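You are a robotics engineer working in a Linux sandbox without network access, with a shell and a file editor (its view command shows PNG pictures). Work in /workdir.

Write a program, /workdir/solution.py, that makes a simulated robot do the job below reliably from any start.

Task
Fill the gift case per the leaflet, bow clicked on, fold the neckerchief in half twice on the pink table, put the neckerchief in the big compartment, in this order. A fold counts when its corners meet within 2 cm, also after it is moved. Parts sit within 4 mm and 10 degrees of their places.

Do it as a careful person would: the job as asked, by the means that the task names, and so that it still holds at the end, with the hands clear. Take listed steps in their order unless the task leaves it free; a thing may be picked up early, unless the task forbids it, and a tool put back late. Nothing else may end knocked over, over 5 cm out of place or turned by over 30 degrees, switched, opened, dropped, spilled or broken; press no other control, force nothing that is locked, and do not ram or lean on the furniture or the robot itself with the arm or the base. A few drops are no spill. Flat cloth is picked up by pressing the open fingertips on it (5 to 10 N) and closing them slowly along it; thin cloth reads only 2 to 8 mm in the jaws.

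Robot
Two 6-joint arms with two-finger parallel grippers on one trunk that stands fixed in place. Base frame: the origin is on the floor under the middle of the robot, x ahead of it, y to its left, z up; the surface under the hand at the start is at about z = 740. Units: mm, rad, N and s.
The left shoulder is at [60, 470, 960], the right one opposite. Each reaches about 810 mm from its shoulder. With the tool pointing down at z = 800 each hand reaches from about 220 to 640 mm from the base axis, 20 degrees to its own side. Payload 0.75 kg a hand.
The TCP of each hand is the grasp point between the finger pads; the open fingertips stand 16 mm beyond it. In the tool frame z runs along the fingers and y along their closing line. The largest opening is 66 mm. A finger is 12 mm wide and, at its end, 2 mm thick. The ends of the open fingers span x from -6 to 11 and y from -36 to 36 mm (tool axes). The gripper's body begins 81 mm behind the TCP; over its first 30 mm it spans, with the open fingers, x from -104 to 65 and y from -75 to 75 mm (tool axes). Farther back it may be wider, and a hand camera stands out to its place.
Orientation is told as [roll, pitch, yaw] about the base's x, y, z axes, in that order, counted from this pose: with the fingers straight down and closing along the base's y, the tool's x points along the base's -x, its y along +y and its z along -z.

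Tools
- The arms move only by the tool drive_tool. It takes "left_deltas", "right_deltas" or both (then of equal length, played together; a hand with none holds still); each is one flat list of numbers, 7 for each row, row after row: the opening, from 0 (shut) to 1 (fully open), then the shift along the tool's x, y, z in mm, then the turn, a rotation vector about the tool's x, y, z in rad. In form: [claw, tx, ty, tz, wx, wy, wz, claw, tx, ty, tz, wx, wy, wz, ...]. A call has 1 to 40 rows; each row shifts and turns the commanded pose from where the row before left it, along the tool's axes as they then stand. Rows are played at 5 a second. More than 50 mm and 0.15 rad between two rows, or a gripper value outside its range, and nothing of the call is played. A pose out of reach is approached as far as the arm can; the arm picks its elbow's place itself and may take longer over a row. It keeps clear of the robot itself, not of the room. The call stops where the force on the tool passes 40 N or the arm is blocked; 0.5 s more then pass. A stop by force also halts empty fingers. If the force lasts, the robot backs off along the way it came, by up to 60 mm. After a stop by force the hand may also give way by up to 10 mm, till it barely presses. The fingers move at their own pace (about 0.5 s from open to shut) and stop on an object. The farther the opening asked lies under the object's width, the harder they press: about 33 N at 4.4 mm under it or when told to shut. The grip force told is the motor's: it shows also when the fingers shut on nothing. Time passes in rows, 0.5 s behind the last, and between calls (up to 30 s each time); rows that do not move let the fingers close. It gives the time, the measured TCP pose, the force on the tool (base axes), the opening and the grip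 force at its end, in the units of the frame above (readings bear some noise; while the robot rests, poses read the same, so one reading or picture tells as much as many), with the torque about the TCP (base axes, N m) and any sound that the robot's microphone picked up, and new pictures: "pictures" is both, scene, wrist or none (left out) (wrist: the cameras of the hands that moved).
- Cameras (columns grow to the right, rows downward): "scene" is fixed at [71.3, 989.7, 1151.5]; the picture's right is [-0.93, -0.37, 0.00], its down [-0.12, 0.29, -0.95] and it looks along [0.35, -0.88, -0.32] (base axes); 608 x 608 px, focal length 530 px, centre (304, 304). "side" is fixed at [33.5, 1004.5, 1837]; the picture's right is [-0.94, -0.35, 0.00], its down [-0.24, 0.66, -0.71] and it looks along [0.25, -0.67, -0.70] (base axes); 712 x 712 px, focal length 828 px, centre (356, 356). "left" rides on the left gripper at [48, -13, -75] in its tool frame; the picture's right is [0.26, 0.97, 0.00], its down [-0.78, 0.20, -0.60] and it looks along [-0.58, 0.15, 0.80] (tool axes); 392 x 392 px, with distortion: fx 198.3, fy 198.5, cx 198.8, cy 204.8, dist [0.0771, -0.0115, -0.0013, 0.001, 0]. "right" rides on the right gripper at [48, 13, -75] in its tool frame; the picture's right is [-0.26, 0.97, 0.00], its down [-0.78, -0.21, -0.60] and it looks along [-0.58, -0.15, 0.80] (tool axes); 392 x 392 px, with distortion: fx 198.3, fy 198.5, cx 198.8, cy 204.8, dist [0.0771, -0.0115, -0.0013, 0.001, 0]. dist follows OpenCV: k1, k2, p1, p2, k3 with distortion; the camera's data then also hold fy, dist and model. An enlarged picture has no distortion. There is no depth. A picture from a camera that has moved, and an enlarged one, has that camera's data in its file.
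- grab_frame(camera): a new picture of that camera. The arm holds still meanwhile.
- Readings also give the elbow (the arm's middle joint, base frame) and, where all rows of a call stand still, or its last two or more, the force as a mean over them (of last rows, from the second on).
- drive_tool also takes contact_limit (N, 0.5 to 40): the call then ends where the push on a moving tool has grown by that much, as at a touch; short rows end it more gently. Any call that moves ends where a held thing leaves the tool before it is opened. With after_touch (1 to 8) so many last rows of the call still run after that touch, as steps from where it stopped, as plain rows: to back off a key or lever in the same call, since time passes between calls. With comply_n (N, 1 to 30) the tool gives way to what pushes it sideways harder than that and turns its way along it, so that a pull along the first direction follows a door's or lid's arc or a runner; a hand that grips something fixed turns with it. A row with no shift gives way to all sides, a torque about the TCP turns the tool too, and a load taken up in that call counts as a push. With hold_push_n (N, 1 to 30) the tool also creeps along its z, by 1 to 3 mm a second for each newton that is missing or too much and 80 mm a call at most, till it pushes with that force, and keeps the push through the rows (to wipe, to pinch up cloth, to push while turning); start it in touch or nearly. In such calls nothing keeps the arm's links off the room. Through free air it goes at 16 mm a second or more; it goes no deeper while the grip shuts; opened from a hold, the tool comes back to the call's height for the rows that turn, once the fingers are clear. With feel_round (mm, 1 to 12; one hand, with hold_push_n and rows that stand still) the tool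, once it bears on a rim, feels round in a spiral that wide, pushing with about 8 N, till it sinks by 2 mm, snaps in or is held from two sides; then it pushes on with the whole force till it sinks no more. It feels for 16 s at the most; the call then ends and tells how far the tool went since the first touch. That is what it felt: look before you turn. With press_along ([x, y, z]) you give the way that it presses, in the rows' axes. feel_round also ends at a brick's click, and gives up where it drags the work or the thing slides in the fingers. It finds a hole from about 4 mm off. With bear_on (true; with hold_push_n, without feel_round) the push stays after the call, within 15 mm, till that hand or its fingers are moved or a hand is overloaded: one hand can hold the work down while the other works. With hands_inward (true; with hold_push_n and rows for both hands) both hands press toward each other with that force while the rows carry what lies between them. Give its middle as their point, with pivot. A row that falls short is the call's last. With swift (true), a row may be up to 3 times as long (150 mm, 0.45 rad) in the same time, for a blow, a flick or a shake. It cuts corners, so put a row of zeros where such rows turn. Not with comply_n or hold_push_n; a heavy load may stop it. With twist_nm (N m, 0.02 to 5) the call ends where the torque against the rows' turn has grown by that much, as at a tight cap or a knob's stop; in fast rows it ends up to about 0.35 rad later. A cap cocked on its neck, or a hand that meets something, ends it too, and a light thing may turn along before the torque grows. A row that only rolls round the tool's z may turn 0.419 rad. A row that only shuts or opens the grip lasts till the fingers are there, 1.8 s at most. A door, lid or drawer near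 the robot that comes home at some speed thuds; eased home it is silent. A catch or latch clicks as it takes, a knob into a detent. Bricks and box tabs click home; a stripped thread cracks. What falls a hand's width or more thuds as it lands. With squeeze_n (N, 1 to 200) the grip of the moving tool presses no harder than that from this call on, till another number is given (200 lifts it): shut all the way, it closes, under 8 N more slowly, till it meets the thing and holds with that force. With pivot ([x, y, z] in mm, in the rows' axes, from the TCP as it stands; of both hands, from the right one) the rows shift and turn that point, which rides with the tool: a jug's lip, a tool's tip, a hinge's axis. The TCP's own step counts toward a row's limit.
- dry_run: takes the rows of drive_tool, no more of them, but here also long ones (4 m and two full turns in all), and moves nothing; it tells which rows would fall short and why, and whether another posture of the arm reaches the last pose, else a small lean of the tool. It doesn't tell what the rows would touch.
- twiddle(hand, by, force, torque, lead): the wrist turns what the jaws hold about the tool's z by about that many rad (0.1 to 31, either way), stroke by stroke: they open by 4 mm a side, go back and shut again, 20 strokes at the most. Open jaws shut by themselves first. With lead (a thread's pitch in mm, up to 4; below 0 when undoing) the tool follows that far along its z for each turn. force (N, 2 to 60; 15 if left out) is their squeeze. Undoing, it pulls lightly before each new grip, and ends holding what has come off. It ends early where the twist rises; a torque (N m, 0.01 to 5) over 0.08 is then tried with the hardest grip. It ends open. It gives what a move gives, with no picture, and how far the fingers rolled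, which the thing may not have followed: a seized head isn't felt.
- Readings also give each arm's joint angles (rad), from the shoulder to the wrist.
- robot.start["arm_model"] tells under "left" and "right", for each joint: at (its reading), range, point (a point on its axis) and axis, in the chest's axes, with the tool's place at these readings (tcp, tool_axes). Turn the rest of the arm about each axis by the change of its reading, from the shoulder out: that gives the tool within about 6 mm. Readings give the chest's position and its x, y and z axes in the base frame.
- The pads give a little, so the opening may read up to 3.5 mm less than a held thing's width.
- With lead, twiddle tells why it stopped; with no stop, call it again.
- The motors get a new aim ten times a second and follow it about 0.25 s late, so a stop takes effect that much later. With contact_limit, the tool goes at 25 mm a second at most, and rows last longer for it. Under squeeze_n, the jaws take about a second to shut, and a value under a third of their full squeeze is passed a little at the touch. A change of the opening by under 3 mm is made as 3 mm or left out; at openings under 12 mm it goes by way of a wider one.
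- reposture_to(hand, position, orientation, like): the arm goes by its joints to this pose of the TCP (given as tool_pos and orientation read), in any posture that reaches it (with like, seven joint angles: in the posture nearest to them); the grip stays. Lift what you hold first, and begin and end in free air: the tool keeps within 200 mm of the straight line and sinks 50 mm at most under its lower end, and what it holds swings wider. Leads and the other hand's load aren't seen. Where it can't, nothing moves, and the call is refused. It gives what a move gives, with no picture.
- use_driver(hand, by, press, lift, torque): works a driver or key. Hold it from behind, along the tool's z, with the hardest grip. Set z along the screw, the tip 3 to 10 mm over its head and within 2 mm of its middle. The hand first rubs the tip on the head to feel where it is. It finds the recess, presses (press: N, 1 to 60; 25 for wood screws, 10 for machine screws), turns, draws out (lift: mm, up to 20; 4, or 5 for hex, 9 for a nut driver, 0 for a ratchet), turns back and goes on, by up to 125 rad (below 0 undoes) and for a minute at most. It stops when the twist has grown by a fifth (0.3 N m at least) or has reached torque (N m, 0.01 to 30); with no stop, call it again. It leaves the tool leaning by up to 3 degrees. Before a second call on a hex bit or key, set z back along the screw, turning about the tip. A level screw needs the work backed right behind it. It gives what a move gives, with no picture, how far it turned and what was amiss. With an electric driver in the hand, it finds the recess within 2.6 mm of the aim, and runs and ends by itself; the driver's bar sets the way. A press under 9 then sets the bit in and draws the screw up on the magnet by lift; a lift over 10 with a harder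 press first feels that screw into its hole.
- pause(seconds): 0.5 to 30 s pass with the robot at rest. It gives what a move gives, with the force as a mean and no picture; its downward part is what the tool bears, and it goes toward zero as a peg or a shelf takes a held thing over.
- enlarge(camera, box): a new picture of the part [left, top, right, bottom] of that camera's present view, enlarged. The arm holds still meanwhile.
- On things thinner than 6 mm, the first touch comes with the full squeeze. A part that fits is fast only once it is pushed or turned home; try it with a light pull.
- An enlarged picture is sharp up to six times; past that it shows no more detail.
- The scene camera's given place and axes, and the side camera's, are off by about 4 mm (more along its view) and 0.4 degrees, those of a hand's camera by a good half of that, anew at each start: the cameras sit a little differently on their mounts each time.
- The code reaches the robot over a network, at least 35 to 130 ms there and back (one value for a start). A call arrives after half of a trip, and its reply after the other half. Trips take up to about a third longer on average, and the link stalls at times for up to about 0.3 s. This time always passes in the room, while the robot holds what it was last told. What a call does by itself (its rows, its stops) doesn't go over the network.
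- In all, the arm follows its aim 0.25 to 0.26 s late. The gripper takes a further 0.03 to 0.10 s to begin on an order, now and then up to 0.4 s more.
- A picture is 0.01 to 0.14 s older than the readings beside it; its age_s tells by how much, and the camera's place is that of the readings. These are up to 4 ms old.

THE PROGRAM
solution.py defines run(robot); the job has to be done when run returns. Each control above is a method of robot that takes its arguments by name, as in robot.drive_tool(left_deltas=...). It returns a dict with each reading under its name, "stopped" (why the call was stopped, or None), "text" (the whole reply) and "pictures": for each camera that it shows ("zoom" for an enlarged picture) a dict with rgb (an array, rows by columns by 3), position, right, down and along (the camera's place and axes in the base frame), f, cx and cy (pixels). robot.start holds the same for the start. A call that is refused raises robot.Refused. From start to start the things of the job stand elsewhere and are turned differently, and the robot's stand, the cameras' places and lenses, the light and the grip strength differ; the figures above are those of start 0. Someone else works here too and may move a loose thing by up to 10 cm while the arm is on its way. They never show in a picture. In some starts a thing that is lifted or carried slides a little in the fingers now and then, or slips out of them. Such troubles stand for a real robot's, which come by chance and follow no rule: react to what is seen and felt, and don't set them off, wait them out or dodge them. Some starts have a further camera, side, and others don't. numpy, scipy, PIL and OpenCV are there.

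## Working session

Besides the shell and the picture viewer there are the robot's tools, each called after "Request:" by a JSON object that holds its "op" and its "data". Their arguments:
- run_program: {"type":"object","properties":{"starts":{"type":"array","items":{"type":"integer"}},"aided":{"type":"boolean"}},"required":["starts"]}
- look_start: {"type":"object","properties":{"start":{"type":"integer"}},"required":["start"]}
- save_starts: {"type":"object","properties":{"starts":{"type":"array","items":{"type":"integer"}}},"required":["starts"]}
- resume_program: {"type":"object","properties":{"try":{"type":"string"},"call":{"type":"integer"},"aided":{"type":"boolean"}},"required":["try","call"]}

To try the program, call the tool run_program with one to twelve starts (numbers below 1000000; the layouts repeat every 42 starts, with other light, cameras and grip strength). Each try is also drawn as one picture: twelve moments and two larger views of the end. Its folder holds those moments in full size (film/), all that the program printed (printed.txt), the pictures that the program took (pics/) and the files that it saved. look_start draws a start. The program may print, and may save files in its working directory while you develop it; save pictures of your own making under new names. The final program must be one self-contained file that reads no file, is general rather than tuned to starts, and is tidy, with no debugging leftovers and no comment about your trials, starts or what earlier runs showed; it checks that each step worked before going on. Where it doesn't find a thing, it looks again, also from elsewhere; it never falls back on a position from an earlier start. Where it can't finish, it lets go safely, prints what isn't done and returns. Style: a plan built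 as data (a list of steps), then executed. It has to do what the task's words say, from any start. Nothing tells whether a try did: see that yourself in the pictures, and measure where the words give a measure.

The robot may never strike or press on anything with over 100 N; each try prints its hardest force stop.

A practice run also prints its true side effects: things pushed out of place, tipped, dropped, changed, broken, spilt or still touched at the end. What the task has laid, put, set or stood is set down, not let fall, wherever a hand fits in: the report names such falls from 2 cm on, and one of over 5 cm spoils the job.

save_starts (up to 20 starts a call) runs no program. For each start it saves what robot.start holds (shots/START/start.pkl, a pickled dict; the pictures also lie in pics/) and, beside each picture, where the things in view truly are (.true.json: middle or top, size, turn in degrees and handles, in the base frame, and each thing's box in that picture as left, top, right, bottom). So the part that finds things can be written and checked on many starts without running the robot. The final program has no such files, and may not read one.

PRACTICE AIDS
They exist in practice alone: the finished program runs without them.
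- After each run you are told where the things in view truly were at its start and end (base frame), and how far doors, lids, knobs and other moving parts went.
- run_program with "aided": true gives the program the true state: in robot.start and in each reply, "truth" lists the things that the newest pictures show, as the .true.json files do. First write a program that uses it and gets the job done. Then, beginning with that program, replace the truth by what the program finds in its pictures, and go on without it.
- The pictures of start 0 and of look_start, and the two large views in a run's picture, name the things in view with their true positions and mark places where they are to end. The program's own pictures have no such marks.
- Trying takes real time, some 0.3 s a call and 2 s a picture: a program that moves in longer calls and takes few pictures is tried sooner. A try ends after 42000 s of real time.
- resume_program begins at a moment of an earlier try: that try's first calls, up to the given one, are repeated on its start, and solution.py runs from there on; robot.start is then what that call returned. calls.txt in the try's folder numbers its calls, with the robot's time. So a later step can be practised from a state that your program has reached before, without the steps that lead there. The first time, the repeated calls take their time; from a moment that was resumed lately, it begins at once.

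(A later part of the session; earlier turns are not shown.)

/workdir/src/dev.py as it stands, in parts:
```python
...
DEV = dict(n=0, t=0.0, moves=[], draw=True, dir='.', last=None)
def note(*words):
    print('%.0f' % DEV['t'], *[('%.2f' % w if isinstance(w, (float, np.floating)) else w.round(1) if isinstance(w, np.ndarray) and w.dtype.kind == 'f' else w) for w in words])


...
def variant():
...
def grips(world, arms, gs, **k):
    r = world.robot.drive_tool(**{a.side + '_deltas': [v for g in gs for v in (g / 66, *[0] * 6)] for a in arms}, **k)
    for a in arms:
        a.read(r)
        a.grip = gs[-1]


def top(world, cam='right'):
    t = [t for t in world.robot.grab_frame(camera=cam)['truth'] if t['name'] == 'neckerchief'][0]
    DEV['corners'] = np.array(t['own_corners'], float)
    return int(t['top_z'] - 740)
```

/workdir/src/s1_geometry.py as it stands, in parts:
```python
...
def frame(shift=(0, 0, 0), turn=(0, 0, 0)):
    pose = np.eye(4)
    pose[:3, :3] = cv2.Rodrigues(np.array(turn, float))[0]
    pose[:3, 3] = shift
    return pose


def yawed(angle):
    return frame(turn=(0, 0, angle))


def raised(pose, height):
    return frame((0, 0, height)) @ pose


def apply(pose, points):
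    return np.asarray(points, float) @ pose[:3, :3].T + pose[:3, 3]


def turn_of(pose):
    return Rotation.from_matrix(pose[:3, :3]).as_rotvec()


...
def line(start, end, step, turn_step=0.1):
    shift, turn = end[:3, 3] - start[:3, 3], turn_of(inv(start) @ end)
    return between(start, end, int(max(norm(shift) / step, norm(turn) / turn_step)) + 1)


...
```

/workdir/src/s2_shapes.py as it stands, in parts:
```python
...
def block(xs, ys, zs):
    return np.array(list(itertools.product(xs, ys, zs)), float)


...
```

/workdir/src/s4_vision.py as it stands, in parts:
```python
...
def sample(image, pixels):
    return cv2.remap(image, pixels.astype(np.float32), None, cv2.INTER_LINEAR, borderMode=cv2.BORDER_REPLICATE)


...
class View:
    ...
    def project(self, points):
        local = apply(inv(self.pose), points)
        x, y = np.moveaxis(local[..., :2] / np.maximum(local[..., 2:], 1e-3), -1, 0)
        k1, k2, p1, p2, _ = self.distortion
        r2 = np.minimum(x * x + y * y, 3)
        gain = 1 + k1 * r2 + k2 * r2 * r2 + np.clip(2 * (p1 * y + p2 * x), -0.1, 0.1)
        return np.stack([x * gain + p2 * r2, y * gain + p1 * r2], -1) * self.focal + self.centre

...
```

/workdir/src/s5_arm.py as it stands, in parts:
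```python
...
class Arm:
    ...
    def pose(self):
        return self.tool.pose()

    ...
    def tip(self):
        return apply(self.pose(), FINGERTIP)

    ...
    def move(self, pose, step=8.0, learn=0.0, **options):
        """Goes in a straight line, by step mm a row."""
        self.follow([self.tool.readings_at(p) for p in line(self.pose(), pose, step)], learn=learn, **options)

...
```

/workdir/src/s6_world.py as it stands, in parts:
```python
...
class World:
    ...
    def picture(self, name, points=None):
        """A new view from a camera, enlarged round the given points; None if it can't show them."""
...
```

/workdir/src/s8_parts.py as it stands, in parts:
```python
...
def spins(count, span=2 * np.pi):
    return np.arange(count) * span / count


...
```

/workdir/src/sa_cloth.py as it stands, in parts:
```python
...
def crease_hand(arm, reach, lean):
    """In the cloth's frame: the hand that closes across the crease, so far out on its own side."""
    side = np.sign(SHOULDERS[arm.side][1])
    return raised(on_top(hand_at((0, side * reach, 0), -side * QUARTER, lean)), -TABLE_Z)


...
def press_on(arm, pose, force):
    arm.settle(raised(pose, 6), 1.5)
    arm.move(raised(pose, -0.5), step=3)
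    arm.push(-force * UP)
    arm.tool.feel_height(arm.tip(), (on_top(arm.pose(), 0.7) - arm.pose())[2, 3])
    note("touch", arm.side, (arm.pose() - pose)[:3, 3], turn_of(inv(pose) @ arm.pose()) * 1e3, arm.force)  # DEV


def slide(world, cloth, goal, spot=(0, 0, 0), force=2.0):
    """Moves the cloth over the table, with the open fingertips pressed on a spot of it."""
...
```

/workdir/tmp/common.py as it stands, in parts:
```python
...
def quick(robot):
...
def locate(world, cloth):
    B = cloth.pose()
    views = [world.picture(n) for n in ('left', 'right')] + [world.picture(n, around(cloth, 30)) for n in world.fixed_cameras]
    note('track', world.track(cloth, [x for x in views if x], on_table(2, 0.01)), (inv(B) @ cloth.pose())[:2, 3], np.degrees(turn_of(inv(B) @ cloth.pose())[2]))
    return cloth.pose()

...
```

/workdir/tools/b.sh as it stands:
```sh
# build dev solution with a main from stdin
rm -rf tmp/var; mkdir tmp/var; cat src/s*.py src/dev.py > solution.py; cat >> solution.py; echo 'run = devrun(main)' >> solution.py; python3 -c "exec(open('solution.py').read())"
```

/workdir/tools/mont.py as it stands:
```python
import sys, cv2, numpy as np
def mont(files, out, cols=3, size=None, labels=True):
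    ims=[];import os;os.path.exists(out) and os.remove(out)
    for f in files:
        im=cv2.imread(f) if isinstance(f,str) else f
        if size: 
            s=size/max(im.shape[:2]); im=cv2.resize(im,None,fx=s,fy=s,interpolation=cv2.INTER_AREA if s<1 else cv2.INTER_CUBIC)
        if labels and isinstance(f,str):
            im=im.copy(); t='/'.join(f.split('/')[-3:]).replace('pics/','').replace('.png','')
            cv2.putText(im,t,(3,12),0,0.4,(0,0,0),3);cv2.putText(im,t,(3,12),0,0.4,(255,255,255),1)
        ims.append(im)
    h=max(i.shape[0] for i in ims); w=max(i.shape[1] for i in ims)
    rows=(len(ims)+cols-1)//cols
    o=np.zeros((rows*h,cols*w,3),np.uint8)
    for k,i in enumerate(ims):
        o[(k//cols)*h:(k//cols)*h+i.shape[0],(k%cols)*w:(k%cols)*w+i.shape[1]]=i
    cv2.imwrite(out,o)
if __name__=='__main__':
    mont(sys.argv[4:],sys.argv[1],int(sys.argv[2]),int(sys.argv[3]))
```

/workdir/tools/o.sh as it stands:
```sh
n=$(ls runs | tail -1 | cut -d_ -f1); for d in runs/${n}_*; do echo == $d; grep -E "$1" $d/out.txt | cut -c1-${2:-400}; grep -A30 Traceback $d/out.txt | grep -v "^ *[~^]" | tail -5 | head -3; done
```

```bash
cd /workdir; for s in 15 3; do grep -E 'SEE|touch|track|TEST|GAPS' runs/038_start$s/out.txt | cut -c1-170; done; ls runs/038_start15/c*
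```

```text
104 touch right [1.3 0.4 1.3] [-2.  -0.9 -5. ] [-0.5 -1.8  7.2]
118 track True [ 3.2 -3.2] -0.57
118 SEE 1flat [[240, -84, 0], [234, -424, 0], [574, -430, 0], [580, -90, 0]] 1.00 0.00 [65.9, 65.9] {}
128 touch left [ 1.8 -0.4  1.4] [ -8.2 -17.4 -19.9] [0.3 0.6 9.9]
138 TEST 1 left 0 1.60 1.60 16
145 touch right [0.4 0.2 1.3] [-5.  -3.2 -4.9] [-1.3 -0.3  8.7]
158 TEST 1 right 0 1.60 1.60 22
158 SEE 1held [[267, -81, 0], [278, -421, 0], [539, -418, 0], [539, -83, 13]] 0.81 22.00 [1.6, 1.6] {}
166 SEE 1hang [[177, -86, 34], [193, -423, 48], [227, -416, 34], [228, -81, 39]] 0.11 188.00 [1.6, 1.6] {}
170 SEE 1trail [[289, -85, 0], [306, -423, 0], [297, -414, 0], [308, -78, 0]] 0.24 119.00 [1.6, 1.6] {}
175 SEE 1laid [[325, -82, 0], [337, -421, 1], [326, -413, 0], [341, -76, 0]] 0.44 24.00 [1.3, 1.6] {}
179 SEE 1free [[323, -82, 0], [338, -422, 1], [326, -413, 0], [339, -76, 0]] 0.45 16.00 [18.2, 17.6] {}
179 GAPS [340, 331, 17, 15, 346, 337] 16
179 track False [0. 0.] 0.00
199 touch right [1.  0.5 1.3] [-1.   2.5 -0.2] [ 0.1 -0.1  6.9]
212 track False [0. 0.] 0.00
222 touch right [0.5 1.3 1.3] [-0.  -6.7 -4. ] [-0.3 -0.4  8.8]
236 track True [-2.7 21. ] -4.05
236 SEE 2flat [[228, -220, 0], [568, -234, 1], [558, -245, 0], [224, -204, 0]] 0.46 15.00 [65.9, 65.6] {}
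246 touch left [0.3 0.1 0.9] [ -2.1 -10.8 -11.1] [ 4.1 -4.5 10.2]
254 TEST 2 left 0 0.00 0.00 15
261 touch left [1.7 1.  0.7] [ -1.8   0.6 -11.7] [-2.1  0.5  8.9]
268 TEST 2 left 0 0.00 0.00 15
276 touch left [-0.6  0.4  0.8] [ 5.  -6.   2.5] [ 1.2 -1.8  9.1]
283 TEST 2 left 0 0.00 0.00 15
291 touch left [1.  0.1 0.8] [-0.4  0.7 -9.1] [ 2.2 -2.2  7.2]
298 TEST 2 left 0 0.00 0.00 15
305 touch right [0.6 0.2 1.2] [ 2.4 -4.4  5.3] [ 0.7 -1.3 11. ]
318 TEST 2 right 0 2.60 1.90 32
318 SEE 2held [[269, -257, 1], [512, -271, 1], [502, -279, 0], [262, -242, 0]] 0.39 32.00 [0.0, 1.9] {}
325 SEE 2hang [[184, -290, 69], [246, -272, 64], [207, -299, 75], [196, -280, 53]] 0.12 195.00 [0.0, 1.9] {}
330 SEE 2trail [[282, -282, 28], [306, -274, 22], [302, -297, 30], [275, -270, 19]] 0.16 126.00 [0.0, 1.9] {}
334 SEE 2laid [[372, -308, 6], [381, -288, 0], [388, -311, 7], [354, -291, 1]] 0.20 36.00 [0.0, 1.9] {}
339 SEE 2free [[370, -308, 2], [380, -288, 0], [387, -312, 3], [353, -291, 2]] 0.21 38.00 [17.9, 17.9] {}
339 GAPS [22, 17, 24, 25, 27, 39] 38
104 touch right [0.1 0.8 1. ] [-1.7  1.   2. ] [-2.6 -1.3  6.1]
118 track True [ 3.8 -0.8] -0.13
118 SEE 1flat [[241, -89, 0], [247, -429, 0], [587, -423, 0], [581, -83, 0]] 1.00 0.00 [49.9, 49.9] {}
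129 touch left [ 1.4 -1.2  1. ] [ -1.2   1.2 -10.1] [ 2.3 -3.9 11. ]
142 TEST 1 left 45 1.80 1.80 20
151 touch right [-1.3 -1.1  0.8] [-3.5  2.3 -3. ] [-1.2 -1.1  9.6]
162 TEST 1 right 45 2.90 0.00 22
170 touch right [-0.3 -1.   0.9] [-0.5 -1.6  2. ] [ 1.   0.  12.7]
182 TEST 1 right 45 8.30 1.80 22
182 SEE 1held [[282, -91, 4], [309, -429, 0], [569, -417, 8], [562, -78, 0]] 0.82 22.00 [1.8, 1.8] {}
190 SEE 1hang [[183, -78, 58], [200, -414, 57], [242, -411, 33], [213, -75, 36]] 0.11 184.00 [1.8, 1.8] {}
195 SEE 1trail [[337, -73, 1], [310, -408, 2], [326, -400, 0], [334, -64, 0]] 0.22 116.00 [1.8, 1.8] {}
199 SEE 1laid [[362, -72, 1], [354, -412, 4], [337, -400, 0], [365, -61, 0]] 0.42 30.00 [1.8, 1.8] {}
204 SEE 1free [[361, -71, 1], [357, -410, 5], [339, -398, 0], [365, -60, 0]] 0.45 28.00 [17.7, 17.7] {}
204 GAPS [339, 327, 11, 22, 350, 338] 28
204 track True [-1.3 11.1] -2.42
221 touch right [-0.2 -0.6  1.1] [-1.2 -4.   0.3] [ 2.1 -0.7 10.1]
235 track False [0. 0.] 0.00
245 touch right [1.  0.9 1.2] [ 4.2 -9.2 -1.5] [-0.1  0.4  8.9]
261 track False [0. 0.] 0.00
261 SEE 2flat [[242, -209, 1], [580, -231, 3], [567, -249, 0], [231, -203, 0]] 0.44 24.00 [49.7, 49.9] {}
271 touch left [ 0.3 -2.8  1.3] [-1.7 -8.3  6.7] [-2.7  3.9  9.9]
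284 TEST 2 left 45 1.80 1.80 27
295 touch right [1.1 0.3 0.6] [  6.   -7.6 -11.1] [1.6 1.  6.2]
303 TEST 2 right 45 0.00 0.00 27
311 touch right [0.8 0.4 0.7] [ -2.4  -3.9 -15.8] [-0.6  0.6  8.8]
319 TEST 2 right 45 0.00 0.00 27
328 touch right [-0.8  0.5  0.9] [ -6.4   0.7 -16.4] [2.4 0.9 6.9]
336 TEST 2 right 45 0.00 0.00 27
344 touch right [-0.6  0.1  1. ] [-11.1  -1.8  -6.5] [-2.4 -1.2 12. ]
352 TEST 2 right 45 0.00 0.00 27
352 SEE 2held [[244, -168, 1], [578, -213, 7], [567, -231, 0], [237, -161, 0]] 0.40 27.00 [1.8, 0.0] {}
runs/038_start15/c01_1flat.jpg
runs/038_start15/c02_1held.jpg
runs/038_start15/c03_1hang.jpg
runs/038_start15/c04_1trail.jpg
runs/038_start15/c05_1laid.jpg
runs/038_start15/c06_1free.jpg
runs/038_start15/c07_2flat.jpg
runs/038_start15/c08_2held.jpg
runs/038_start15/c09_2hang.jpg
runs/038_start15/c10_2trail.jpg
runs/038_start15/c11_2laid.jpg
runs/038_start15/c12_2free.jpg
runs/038_start15/calls.txt
```

```bash
cd /workdir; python3 tools/mont.py tmp/m.png 4 400 runs/038_start15/c0[1-8]*.jpg runs/038_start3/c0[5-8]*.jpg
```

```text
(no output)
```

View /workdir/tmp/m.png

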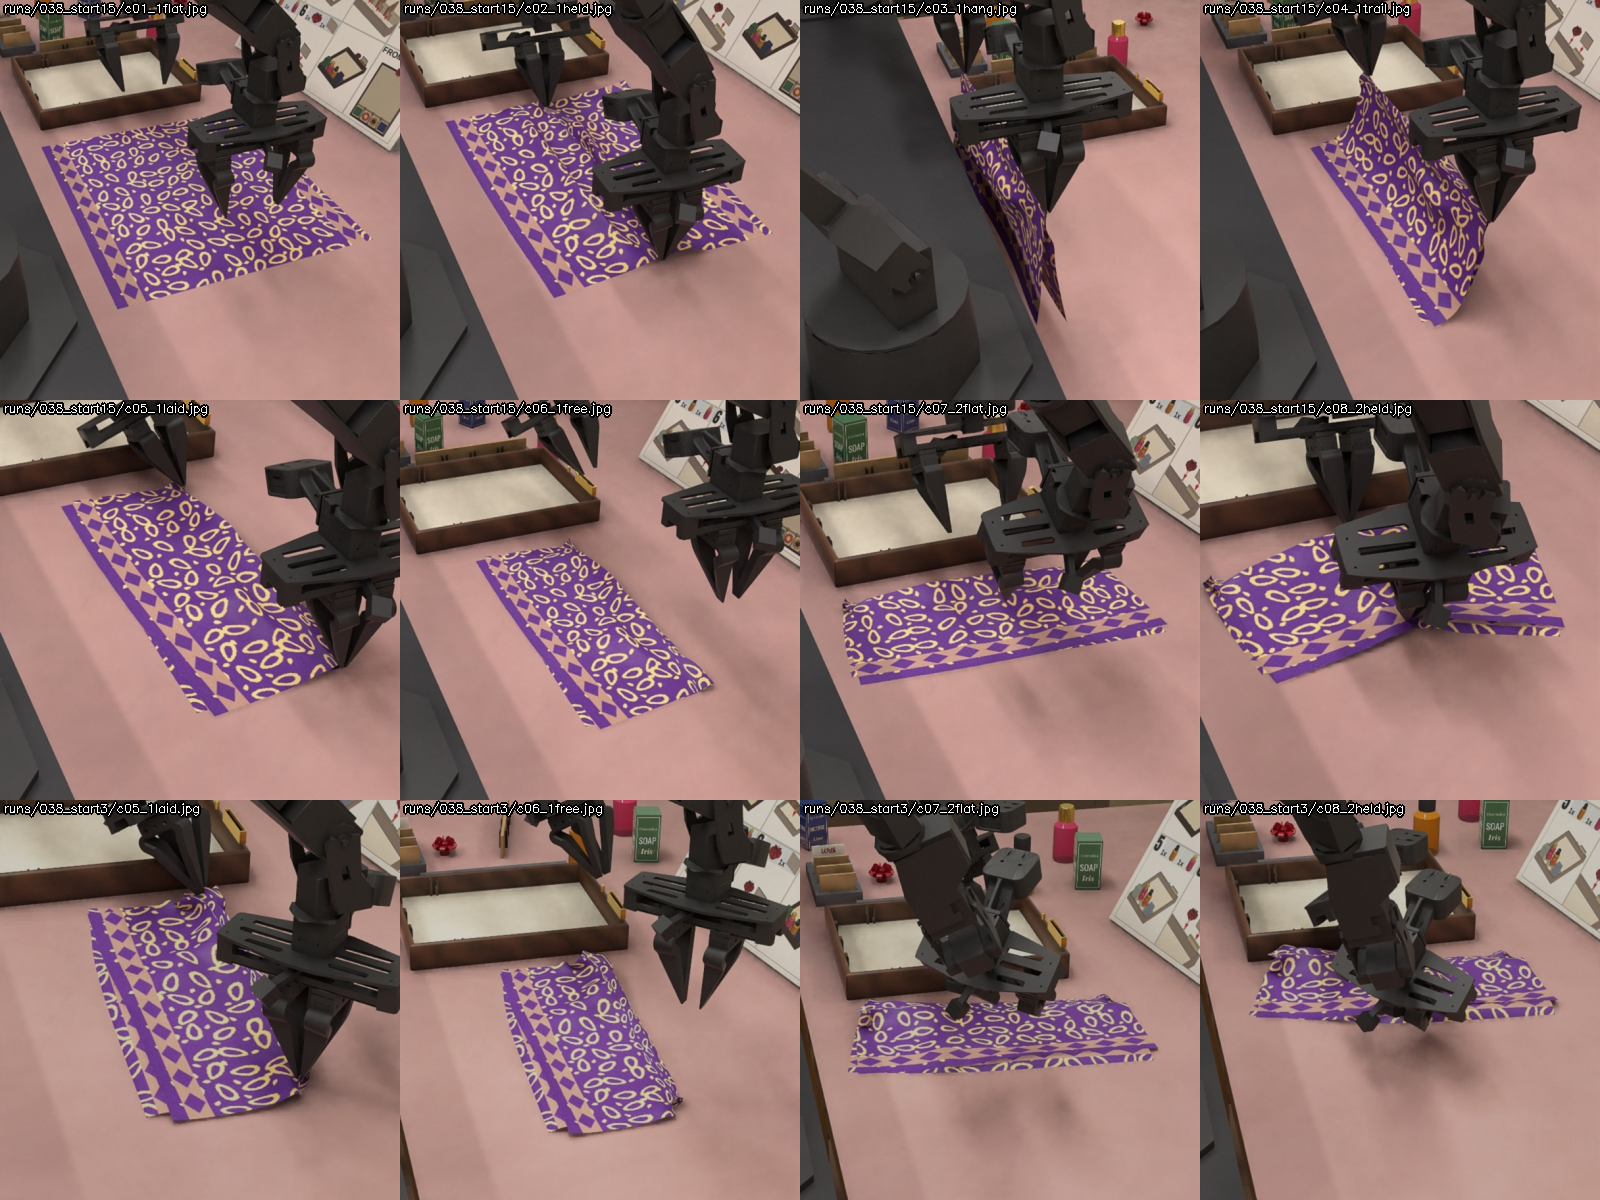

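```bash
cd /workdir; for d in runs/0[23]*; do echo $d $(ls $d/c*.jpg 2>/dev/null | wc -l) $(ls $d/c*.jpg 2>/dev/null | sed -n '2p;5p' | xargs -n1 basename 2>/dev/null); done | awk '$2>12'; cat tmp/main7.py; du -sh runs
```

```text
runs/024_start1 20 c02_a.jpg c05_a.jpg
runs/027_start0 13 c02_1slid.jpg c05_1hang.jpg
runs/027_start1 13 c02_1slid.jpg c05_1hang.jpg
runs/027_start15 13 c02_1slid.jpg c05_1hang.jpg
runs/027_start3 21 c02_1slid.jpg c05_1part.jpg
runs/027_start6 15 c02_1slid.jpg c05_1pinch.jpg
runs/027_start7 15 c02_1slid.jpg c05_1pinch.jpg
runs/032_start1 16 c02_1right.jpg c05_1tent.jpg
runs/032_start15 16 c02_1right.jpg c05_1tent.jpg
runs/032_start3 15 c02_1right.jpg c05_1ridge.jpg
runs/032_start7 14 c02_1right.jpg c05_1laid.jpg
runs/037_start15 13 c02_1held.jpg c05_1open.jpg
runs/037_start3 13 c02_1held.jpg c05_1open.jpg
runs/037_start7 13 c02_1held.jpg c05_1open.jpg
def main(robot):
    v = variant()
    world = World(robot); DEV['draw'] = False
    survey(world); L, R = world.arms['left'], world.arms['right']; park(world, L)
    cloth = next(n for n in world.things if n.name == 'neckerchief')
    cloth.anchor = cloth.anchor @ yawed(min(spins(4), key=lambda a: abs(turn_of(cloth.pose() @ yawed(a))[2])))
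    slide(world, cloth, frame((400, -410, 740)))
    R.move(raised(R.pose(), 150), step=25); L.grip = 66
    travel(world, L, hand_at((380, -125, 778), -QUARTER, 0.8))
    world.track(cloth, [world.picture(n) for n in ('left', 'right', 'side', 'scene')], on_table(2, 0.01)); B = cloth.pose()
    def look(tag, p):
        view = world.picture('left', p + centred(84, 2, 2)); DEV['k'] = DEV.get('k', 0) + 1; h = view.rgb.shape[0]
        cv2.imwrite('t%02d_%s.jpg' % (DEV['k'], tag), np.uint8(np.clip(view.rgb[h // 4:h * 3 // 4, :, ::-1], 0, 255)))
        t = [t for t in DEV['truth'] if t['name'] == 'neckerchief'][0]
        note('TEST', tag, 'top', int(t['top_z'] - 740), 'op', R.tool.opening, 'F', R.force.round(), apply(inv(B), R.tip()))
    for x, inset, f in ([(0, 10, 7), (-90, 10, 2)], [(0, 1, 7), (-90, 6, 15)])[v]:
        P = B @ frame((x, 0, 0)) @ crease_hand(R, inset - 170, 0.3); p = apply(B, (x, 165, 4))
        R.grip = 66; R.move(raised(P, 25), step=20); press_on(R, P, f); look('start', p)
        for gs in np.split(np.linspace(66, 0, 15)[1:], 7):
            grips(world, [R], gs, squeeze_n=200); look('g%d' % gs[-1], p)
        R.move(raised(P, 15)); look('up', p); R.set_grip(40); R.move(raised(P, 40)); look('off', p)
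4.1G	runs
```

```bash
cd /workdir; ls -d runs/*/t01* ; f=$(ls runs/*/t01_start.jpg | head -1); d=$(dirname $f); python3 - <<E
import cv2,glob,numpy as np
fs=[f for f in sorted(glob.glob('$d/t[0-9]*.jpg'))][:20]
ims=[cv2.resize(cv2.imread(f),(384,192)) for f in fs]
for i,f in zip(ims,fs): cv2.putText(i,f.split('/')[-1],(3,14),0,0.5,(255,255,255),1)
cv2.imwrite('tmp/m.png',np.vstack([np.hstack(ims[k:k+4]) for k in range(0,20,4)]))
E
grep TEST $d/out.txt
```

```text
runs/033_start0/t01_start.jpg
runs/033_start15/t01_start.jpg
106 TEST start top 0 op 66.00 F [-0. -1.  8.] [ -0.3 169.7   2.5]
106 TEST g56 top 0 op 56.40 F [0. 0. 9.] [  0.3 169.5   2.4]
106 TEST g47 top 0 op 47.10 F [-1. -0.  9.] [  0.3 169.5   2.4]
106 TEST g37 top 0 op 37.40 F [-1. -0.  9.] [  0.3 169.5   2.4]
106 TEST g28 top 16 op 27.80 F [-0.  0.  8.] [  0.3 169.5   2.5]
106 TEST g18 top 19 op 18.50 F [-1. -0.  9.] [  0.3 169.5   2.5]
106 TEST g9 top 22 op 9.80 F [-2. -1. 10.] [  0.2 169.6   2.5]
106 TEST g0 top 26 op 1.70 F [ 1. -0. 11.] [  0.4 169.6   2.5]
126 TEST up top 31 op 1.70 F [ 1.  1. -2.] [  0.7 169.3  17.6]
129 TEST off top 27 op 39.60 F [ 0.  0. -2.] [ -0.1 168.5  41.4]
137 TEST start top 27 op 65.70 F [ 2.  2. 15.] [-90.6 164.2   2.4]
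137 TEST g56 top 25 op 56.80 F [ 1.  1. 18.] [-90.4 164.3   2.3]
137 TEST g47 top 24 op 45.90 F [ 1.  0. 17.] [-90.3 164.    2.3]
137 TEST g37 top 24 op 36.70 F [-0.  1. 18.] [-90.  163.6   2.2]
137 TEST g28 top 23 op 27.70 F [-0.  2. 17.] [-90.3 163.5   2.2]
137 TEST g18 top 23 op 18.60 F [-1. -1. 19.] [-90.2 163.4   2.2]
137 TEST g9 top 26 op 8.50 F [ 0. -1. 13.] [-90.1 163.4   2.3]
137 TEST g0 top 25 op 1.70 F [ 1.  1. 18.] [-90.3 163.2   2.4]
152 TEST up top 29 op 1.70 F [-0.  0. -2.] [-92.5 162.9  15. ]
155 TEST off top 26 op 39.60 F [ 0.  1. -2.] [-91.8 162.9  41.1]
```

View /workdir/tmp/m.png

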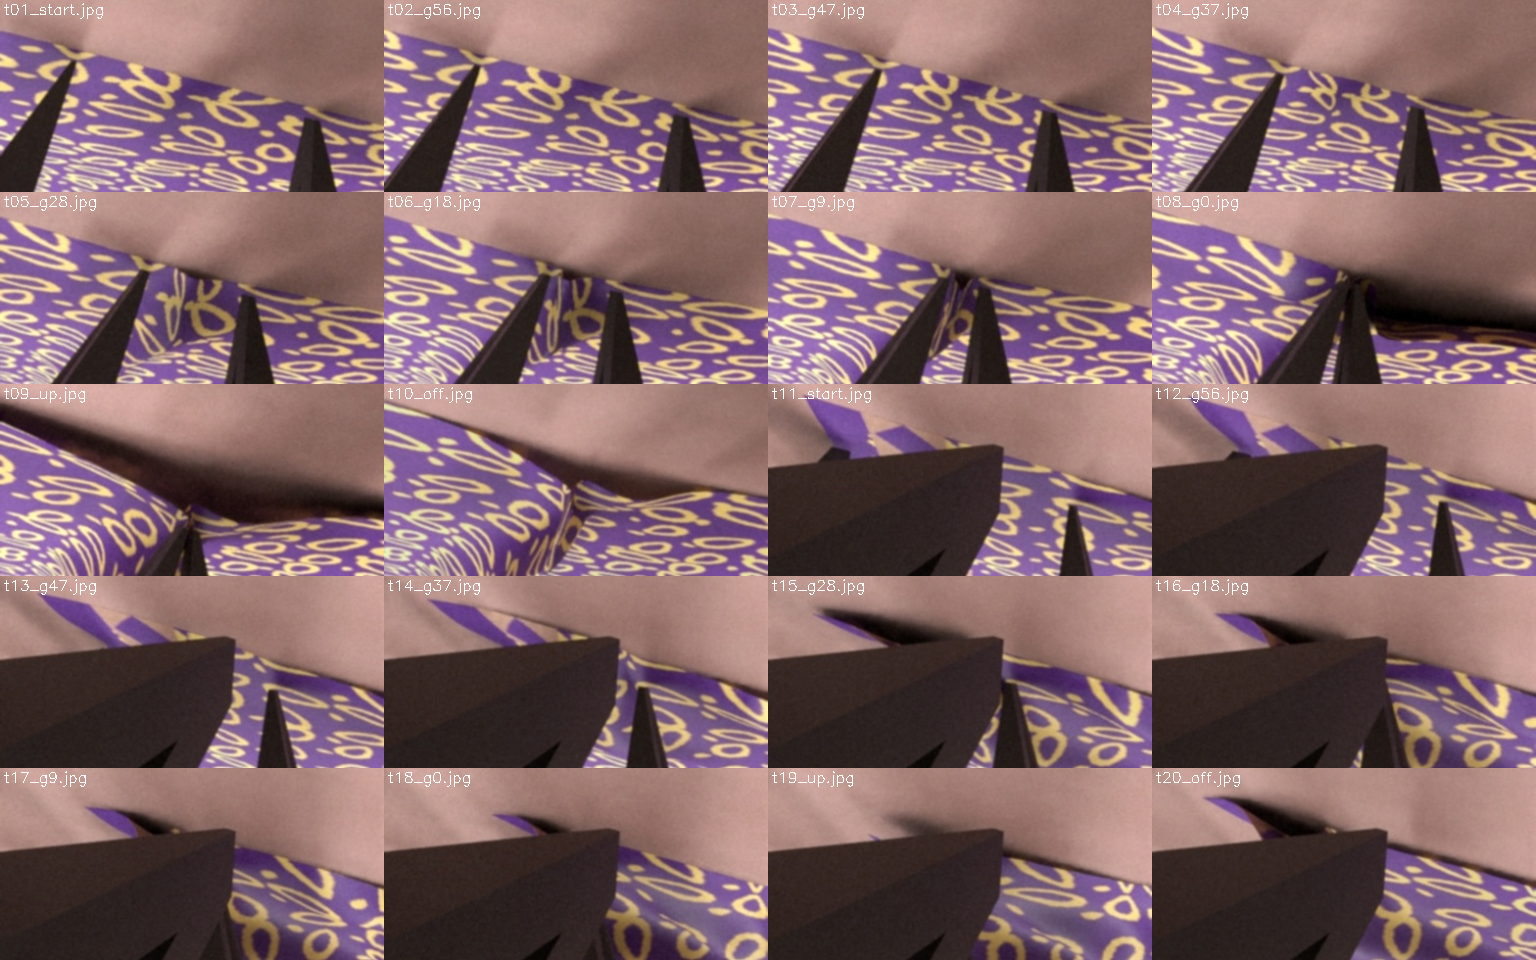

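```bash
cd /workdir; cat > tmp/main12.py <<'E'
def flatview(view, F, xs, ys, px=0.25, z=1.1):
    g = np.stack(np.meshgrid(np.arange(*xs, px), np.arange(*ys, px), [z]), -1)[:, :, 0]
    return np.uint8(np.clip(sample(view.rgb, view.project(apply(F, g)))[..., ::-1], 0, 255))

def main(robot):
    v = variant(); world, cloth, M, L, R = quick(robot)
    cloth.anchor = cloth.anchor @ yawed(min(spins(4), key=lambda a: abs(turn_of(cloth.pose() @ yawed(a))[2])))
    slide(world, cloth, frame((410, -290, 740))); R.move(raised(R.pose(), 120), step=25)
    for n, (x, op, f) in enumerate([[(0, 66, 7), (85, 66, 7), (-76, 66, 7)], [(0, 54, 7), (0, 66, 3), (0, 36, 7)]][v]):
        B = locate(world, cloth)
        P = B @ frame((x, 0, 0)) @ crease_hand(R, 170 - 14, 0); E = B @ frame((x, -170, 0))
        def look(tag):
            view = world.picture('right', apply(E, block((-55, 55), (-5, 55), (0,))))
            cv2.imwrite('f%d_%s.png' % (n, tag), flatview(view, E, (-60, 60), (-10, 70)))
            t = top(world); note('TEST', n, tag, t, R.tool.opening, R.force.round(), apply(inv(E), R.tip()), apply(inv(B) @ M, DEV['corners'])[:, :2].ravel().round())
        R.grip = op; R.move(raised(P, 25), step=20); press_on(R, P, f); look('0')
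        for k in (1, 2, 3):
            grips(world, [R], [op - 7 * k + 3.5, op - 7 * k], squeeze_n=200); look(str(k))
        R.move(raised(P, 8)); look('4'); R.move(raised(P, 120), step=25)
E
cat tmp/common.py tmp/main12.py | sh tools/b.sh
```

```text
(no output)
```

Request:
{"op": "run_program", "data": {"starts": [1,3], "aided": true}}

```text
start 1: the program ran to its end; ended at 86 s after 97 calls; force stops 0; side effects: none; picture: runs/039_start1/film.png
truly, at the start (base frame, mm): long divider middle [415.0, 202.0, 765.0], turned 0.0 degrees; short divider middle [285.0, 333.0, 765.0], turned -90.0 degrees; short divider middle [285.0, 297.0, 765.0], turned -90.0 degrees; short divider middle [285.0, 261.0, 765.0], turned -90.0 degrees; greeting card middle [285.0, 369.0, 767.0], turned 0.0 degrees; soap box middle [642.0, 387.0, 779.0], turned -51.0 degrees; rose water bottle middle [327.0, 462.0, 785.0], turned -22.0 degrees; amber oil bottle middle [364.0, 338.0, 785.0], turned 147.0 degrees; incense box middle [543.0, 365.0, 779.0], turned -153.0 degrees; red bow middle [650.0, 154.0, 752.0], turned 178.0 degrees; neckerchief middle [415.0, -256.0, 740.0], its own corners [[257.0, -75.0, 740.0], [234.0, -414.0, 740.0], [573.0, -437.0, 740.0], [596.0, -98.0, 740.0]], 100% lying open; pink table top [580.0, -70.0, 740.0], turned -90.0 degrees; big compartment top [447.0, 45.0, 746.0], turned -90.0 degrees; gift case middle [415.0, 45.0, 765.0], turned -90.0 degrees
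truly, at the end (base frame, mm): long divider middle [415.0, 202.0, 765.0], turned 0.0 degrees; short divider middle [285.0, 333.0, 765.0], turned -90.0 degrees; short divider middle [285.0, 297.0, 765.0], turned -90.0 degrees; short divider middle [285.0, 261.0, 765.0], turned -90.0 degrees; greeting card middle [285.0, 369.0, 767.0], turned 0.0 degrees; soap box middle [642.0, 387.0, 779.0], turned -51.0 degrees; rose water bottle middle [327.0, 462.0, 785.0], turned -22.0 degrees; amber oil bottle middle [364.0, 338.0, 785.0], turned 147.0 degrees; incense box middle [543.0, 365.0, 779.0], turned -153.0 degrees; red bow middle [650.0, 154.0, 752.0], turned 178.0 degrees; neckerchief middle [404.0, -300.0, 740.0], its own corners [[231.0, -139.0, 740.0], [267.0, -471.0, 740.0], [549.0, -471.0, 740.0], [571.0, -132.0, 740.0]], 95% lying open; pink table top [580.0, -70.0, 740.0], turned -90.0 degrees; big compartment top [447.0, 45.0, 746.0], turned -90.0 degrees

start 3: the program ran to its end; ended at 95 s after 95 calls; force stops 0; side effects: none; picture: runs/039_start3/film.png
truly, at the start (base frame, mm): long divider middle [468.0, 384.0, 759.0], turned -105.0 degrees; short divider middle [285.0, 333.0, 765.0], turned -90.0 degrees; short divider middle [285.0, 297.0, 765.0], turned -90.0 degrees; short divider middle [285.0, 261.0, 765.0], turned -90.0 degrees; greeting card middle [285.0, 369.0, 767.0], turned 0.0 degrees; soap box middle [658.0, 245.0, 779.0], turned 167.0 degrees; rose water bottle middle [659.0, 353.0, 785.0], turned -116.0 degrees; amber oil bottle middle [554.0, 239.0, 785.0], turned -101.0 degrees; incense box middle [275.0, 497.0, 779.0], turned 113.0 degrees; red bow middle [359.0, 325.0, 752.0], turned -66.0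 degrees; neckerchief middle [482.0, -276.0, 740.0], its own corners [[321.0, -97.0, 740.0], [303.0, -437.0, 740.0], [643.0, -455.0, 740.0], [661.0, -115.0, 740.0]], 100% lying open; pink table top [580.0, -70.0, 740.0], turned -90.0 degrees; big compartment top [447.0, 45.0, 746.0], turned -90.0 degrees; gift case middle [415.0, 45.0, 765.0], turned -90.0 degrees
truly, at the end (base frame, mm): long divider middle [468.0, 384.0, 759.0], turned -105.0 degrees; short divider middle [285.0, 333.0, 765.0], turned -90.0 degrees; short divider middle [285.0, 297.0, 765.0], turned -90.0 degrees; short divider middle [285.0, 261.0, 765.0], turned -90.0 degrees; greeting card middle [285.0, 369.0, 767.0], turned 0.0 degrees; soap box middle [658.0, 245.0, 779.0], turned 167.0 degrees; rose water bottle middle [659.0, 353.0, 785.0], turned -116.0 degrees; amber oil bottle middle [554.0, 239.0, 785.0], turned -101.0 degrees; incense box middle [275.0, 497.0, 779.0], turned 113.0 degrees; red bow middle [359.0, 325.0, 752.0], turned -66.0 degrees; neckerchief middle [411.0, -302.0, 741.0], its own corners [[239.0, -141.0, 740.0], [272.0, -477.0, 740.0], [560.0, -475.0, 740.0], [579.0, -136.0, 740.0]], 95% lying open; pink table top [580.0, -70.0, 740.0], turned -90.0 degrees; big compartment top [447.0, 45.0, 746.0], turned -90.0 degrees
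```

```bash
cd /workdir; sh tools/o.sh 'TEST|track' 200
```

```text
== runs/039_start1
40 track True [0.1 1.4] 0.76
48 TEST 0 0 0 66.00 [ 0. -0. 14.] [ 0.5 14.3  1.3] [-171.  170. -169. -170.  171. -169.  169.  171.]
48 TEST 0 1 0 58.00 [ 0. -0. 14.] [ 0.4 14.5  1.3] [-171.  169. -164. -172.  167. -171.  169.  170.]
48 TEST 0 2 0 51.50 [-1. -1. 14.] [ 0.4 14.6  1.3] [-171.  166. -161. -175.  163. -173.  169.  167.]
48 TEST 0 3 0 44.70 [ 0. -1. 14.] [ 0.5 14.7  1.3] [-171.  162. -156. -178.  159. -175.  169.  165.]
53 TEST 0 4 0 43.90 [ 3.  2. -3.] [-1.  14.8  5.9] [-171.  164. -160. -176.  160. -175.  169.  165.]
55 track True [-4.4 -0. ] -1.59
62 TEST 1 0 0 66.00 [-4. -0. 11.] [ 2.3 14.7  1.4] [-171.  159. -149. -180.  170. -169.  169.  171.]
62 TEST 1 1 0 58.00 [-4.  0. 12.] [ 2.2 14.7  1.4] [-171.  156. -144. -182.  167. -170.  170.  170.]
62 TEST 1 2 0 51.20 [-3. -0. 11.] [ 2.3 14.7  1.4] [-170.  154. -140. -185.  163. -171.  170.  168.]
62 TEST 1 3 0 44.20 [-3. -0. 13.] [ 2.3 14.7  1.4] [-169.  151. -136. -187.  159. -173.  171.  167.]
68 TEST 1 4 0 43.70 [ 4.  0. -3.] [ 3.5 14.6  7.3] [-169.  153. -140. -186.  159. -174.  171.  166.]
70 track False [0. 0.] 0.00
79 TEST 2 0 0 65.50 [ 1.  2. 16.] [-0.8 13.   0.8] [-169.  153. -140. -186.  159. -174.  171.  166.]
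79 TEST 2 1 0 59.30 [-0.  1. 16.] [-0.8 13.   0.8] [-170.  152. -137. -186.  156. -176.  170.  164.]
79 TEST 2 2 0 51.70 [-1. -0. 15.] [-0.8 13.   0.8] [-172.  149. -133. -186.  152. -179.  168.  161.]
79 TEST 2 3 0 45.00 [-0.  1. 13.] [-0.9 12.8  0.9] [-175.  145. -130. -186.  148. -181.  165.  159.]
84 TEST 2 4 0 44.20 [ 0. -1. -3.] [-2.4 13.5  6.6] [-175.  147. -134. -185.  148. -181.  165.  159.]
== runs/039_start3
44 track True [ 1.5 -0.8] 0.71
53 TEST 0 0 0 54.10 [ 0. -2. 14.] [-0.3 14.2  1.2] [-169.  170. -169. -170.  171. -170.  171.  170.]
53 TEST 0 1 0 46.30 [-0.  0. 14.] [-0.4 14.2  1.2] [-169.  167. -163. -173.  167. -172.  171.  168.]
53 TEST 0 2 0 39.50 [-1. -0. 14.] [-0.4 14.3  1.3] [-170.  163. -158. -177.  163. -175.  171.  166.]
53 TEST 0 3 0 32.50 [-0. -1. 14.] [-0.4 14.3  1.3] [-170.  159. -152. -180.  159. -177.  171.  163.]
60 TEST 0 4 0 32.00 [ 2. -0. -2.] [-1.7 15.1  6.2] [-170.  160. -156. -178.  159. -177.  171.  163.]
62 track True [-4.7 -0.8] -1.83
70 TEST 1 0 0 66.00 [-2. -0. 13.] [-0.7 14.7  1.1] [-170.  155. -145. -183.  170. -171.  169.  169.]
70 TEST 1 1 0 58.00 [-1. -0. 12.] [-0.5 14.7  1.2] [-169.  154. -141. -184.  166. -173.  170.  168.]
70 TEST 1 2 0 51.00 [-1. -0. 12.] [-0.4 14.7  1.2] [-170.  152. -137. -185.  163. -174.  169.  166.]
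70 TEST 1 3 0 43.90 [-2.  0. 12.] [-0.4 14.7  1.2] [-170.  149. -131. -187.  159. -176.  170.  164.]
76 TEST 1 4 0 43.40 [ 1.  1. -2.] [-1.  14.3  6.2] [-170.  153. -141. -184.  159. -176.  170.  163.]
78 track True [-4.6 -0.1] -1.83
87 TEST 2 0 0 35.60 [-4. -0. 12.] [ 1.  14.3  1. ] [-171.  148. -129. -188.  171. -171.  169.  170.]
87 TEST 2 1 6 27.60 [-3. -1. 12.] [ 1.6 14.1  1.2] [-170.  146. -124. -190.  168. -172.  169.  169.]
87 TEST 2 2 11 20.80 [-2.  0. 13.] [ 1.7 14.1  1.1] [-171.  143. -119. -192.  164. -174.  168.  167.]
87 TEST 2 3 13 13.80 [-2.  0. 14.] [ 1.7 14.1  1.1] [-171.  141. -115. -193.  160. -176.  168.  164.]
93 TEST 2 4 12 13.30 [ 3. -0. -3.] [ 2.4 14.7  5.4] [-171.  142. -121. -192.  166. -175.  168.  165.]
```

```bash
cd /workdir; python3 - <<'E'
import cv2,numpy as np
rows=[]
for d,n in (('runs/039_start1',0),('runs/039_start3',0),('runs/039_start1',1)):
    r=[]
    for t in '023':
        i=cv2.imread(f'{d}/f{n}_{t}.png')
        for x in range(-60,61,10): cv2.line(i,((x+60)*4,0),((x+60)*4,14 if x else 30),(0,0,0),1)
        r.append(i)
    rows.append(np.hstack(r))
cv2.imwrite('tmp/m.png',np.vstack(rows))
E
```

```text
(no output)
```

View /workdir/tmp/m.png

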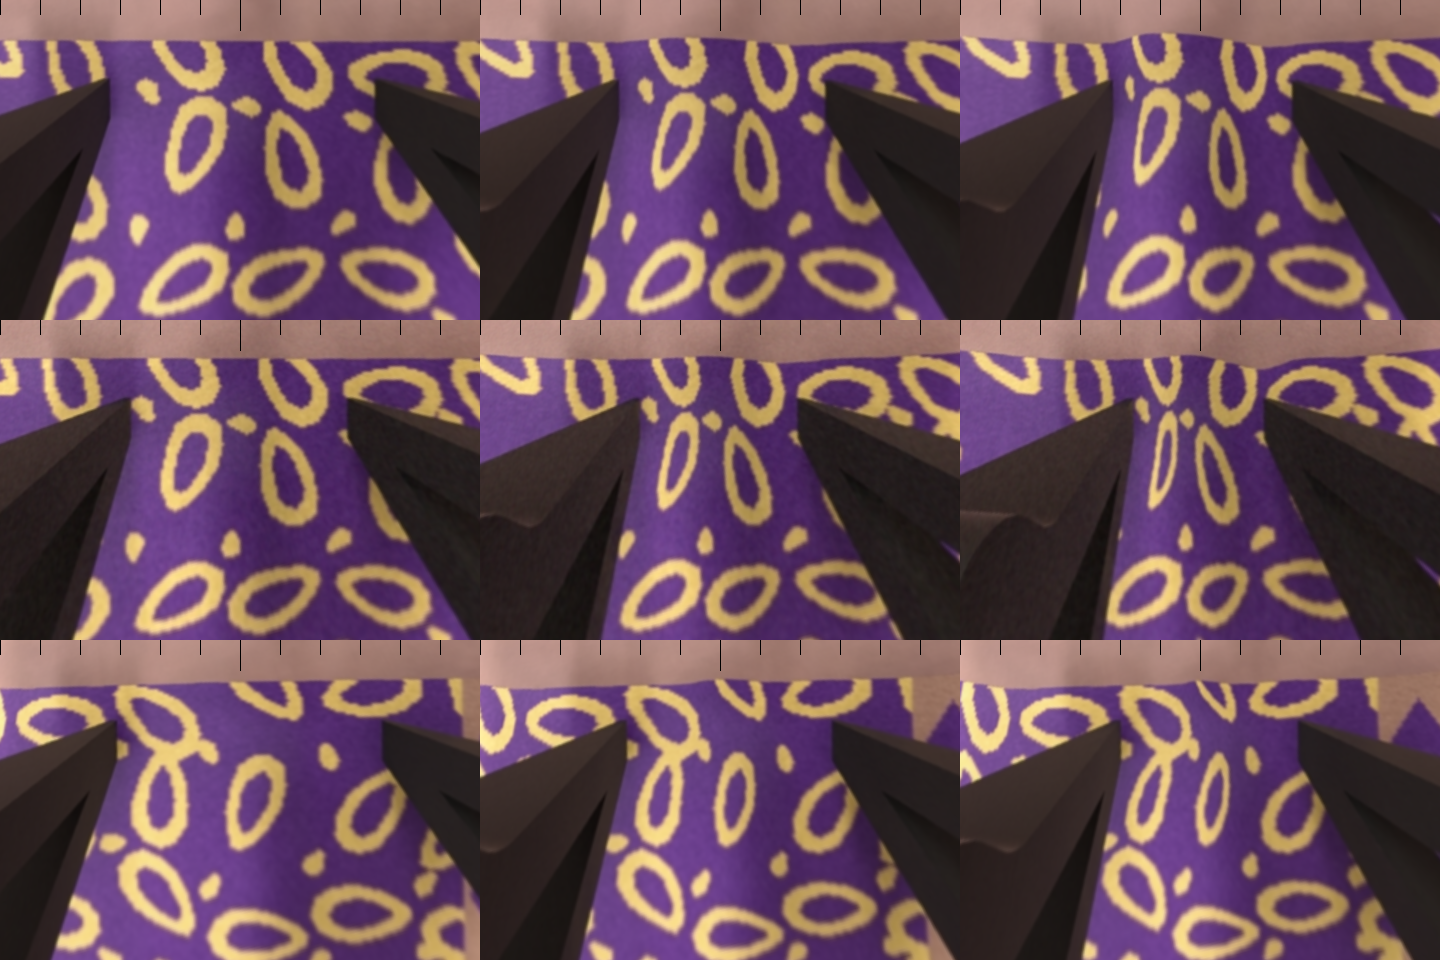

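```bash
cd /workdir; for s in 7 1; do grep -E 'SEE 1|TEST 1' runs/038_start$s/out.txt | cut -c1-140; done; python3 tools/mont.py tmp/m.png 4 400 runs/038_start7/c0[2346]*.jpg runs/038_start1/c0[2346]*.jpg
```

```text
115 SEE 1flat [[250, -82, 0], [237, -422, 0], [576, -436, 0], [590, -96, 0]] 1.00 0.00 [49.8, 40.0] {}
132 TEST 1 left 45 1.80 1.60 22
153 TEST 1 right 90 1.80 1.80 22
153 SEE 1held [[281, -71, 0], [255, -408, 16], [544, -438, 0], [569, -99, 0]] 0.87 22.00 [1.6, 1.8] {}
160 SEE 1hang [[174, -73, 45], [190, -412, 46], [280, -407, 46], [237, -80, 33]] 0.18 183.00 [1.6, 1.8] {}
165 SEE 1trail [[302, -72, 0], [293, -412, 0], [347, -410, 0], [342, -75, 0]] 0.29 114.00 [1.8, 1.8] {}
169 SEE 1laid [[343, -68, 0], [325, -407, 8], [357, -410, 0], [378, -71, 0]] 0.48 31.00 [1.6, 1.8] {}
173 SEE 1free [[344, -68, 0], [327, -407, 7], [356, -410, 0], [379, -71, 0]] 0.48 25.00 [17.6, 17.8] {}
111 SEE 1flat [[246, -79, 0], [233, -418, 0], [572, -432, 0], [586, -92, 0]] 1.00 0.00 [60.1, 60.1] {}
134 TEST 1 left 25 0.00 0.00 10
154 TEST 1 left 25 2.10 2.10 18
174 TEST 1 right 25 2.10 1.80 17
174 SEE 1held [[289, -65, 0], [281, -405, 0], [543, -437, 5], [579, -101, 0]] 0.84 17.00 [2.1, 1.8] {}
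180 SEE 1hang [[189, -54, 55], [196, -393, 39], [252, -416, 48], [244, -85, 25]] 0.11 180.00 [2.1, 1.8] {}
185 SEE 1trail [[295, -61, 0], [306, -396, 0], [311, -420, 0], [333, -86, 0]] 0.25 106.00 [2.1, 1.8] {}
189 SEE 1laid [[341, -59, 2], [340, -397, 0], [349, -418, 0], [365, -86, 0]] 0.44 18.00 [2.1, 1.8] {}
193 SEE 1free [[342, -61, 3], [339, -399, 0], [350, -421, 0], [365, -88, 0]] 0.46 18.00 [17.9, 17.7] {}
```

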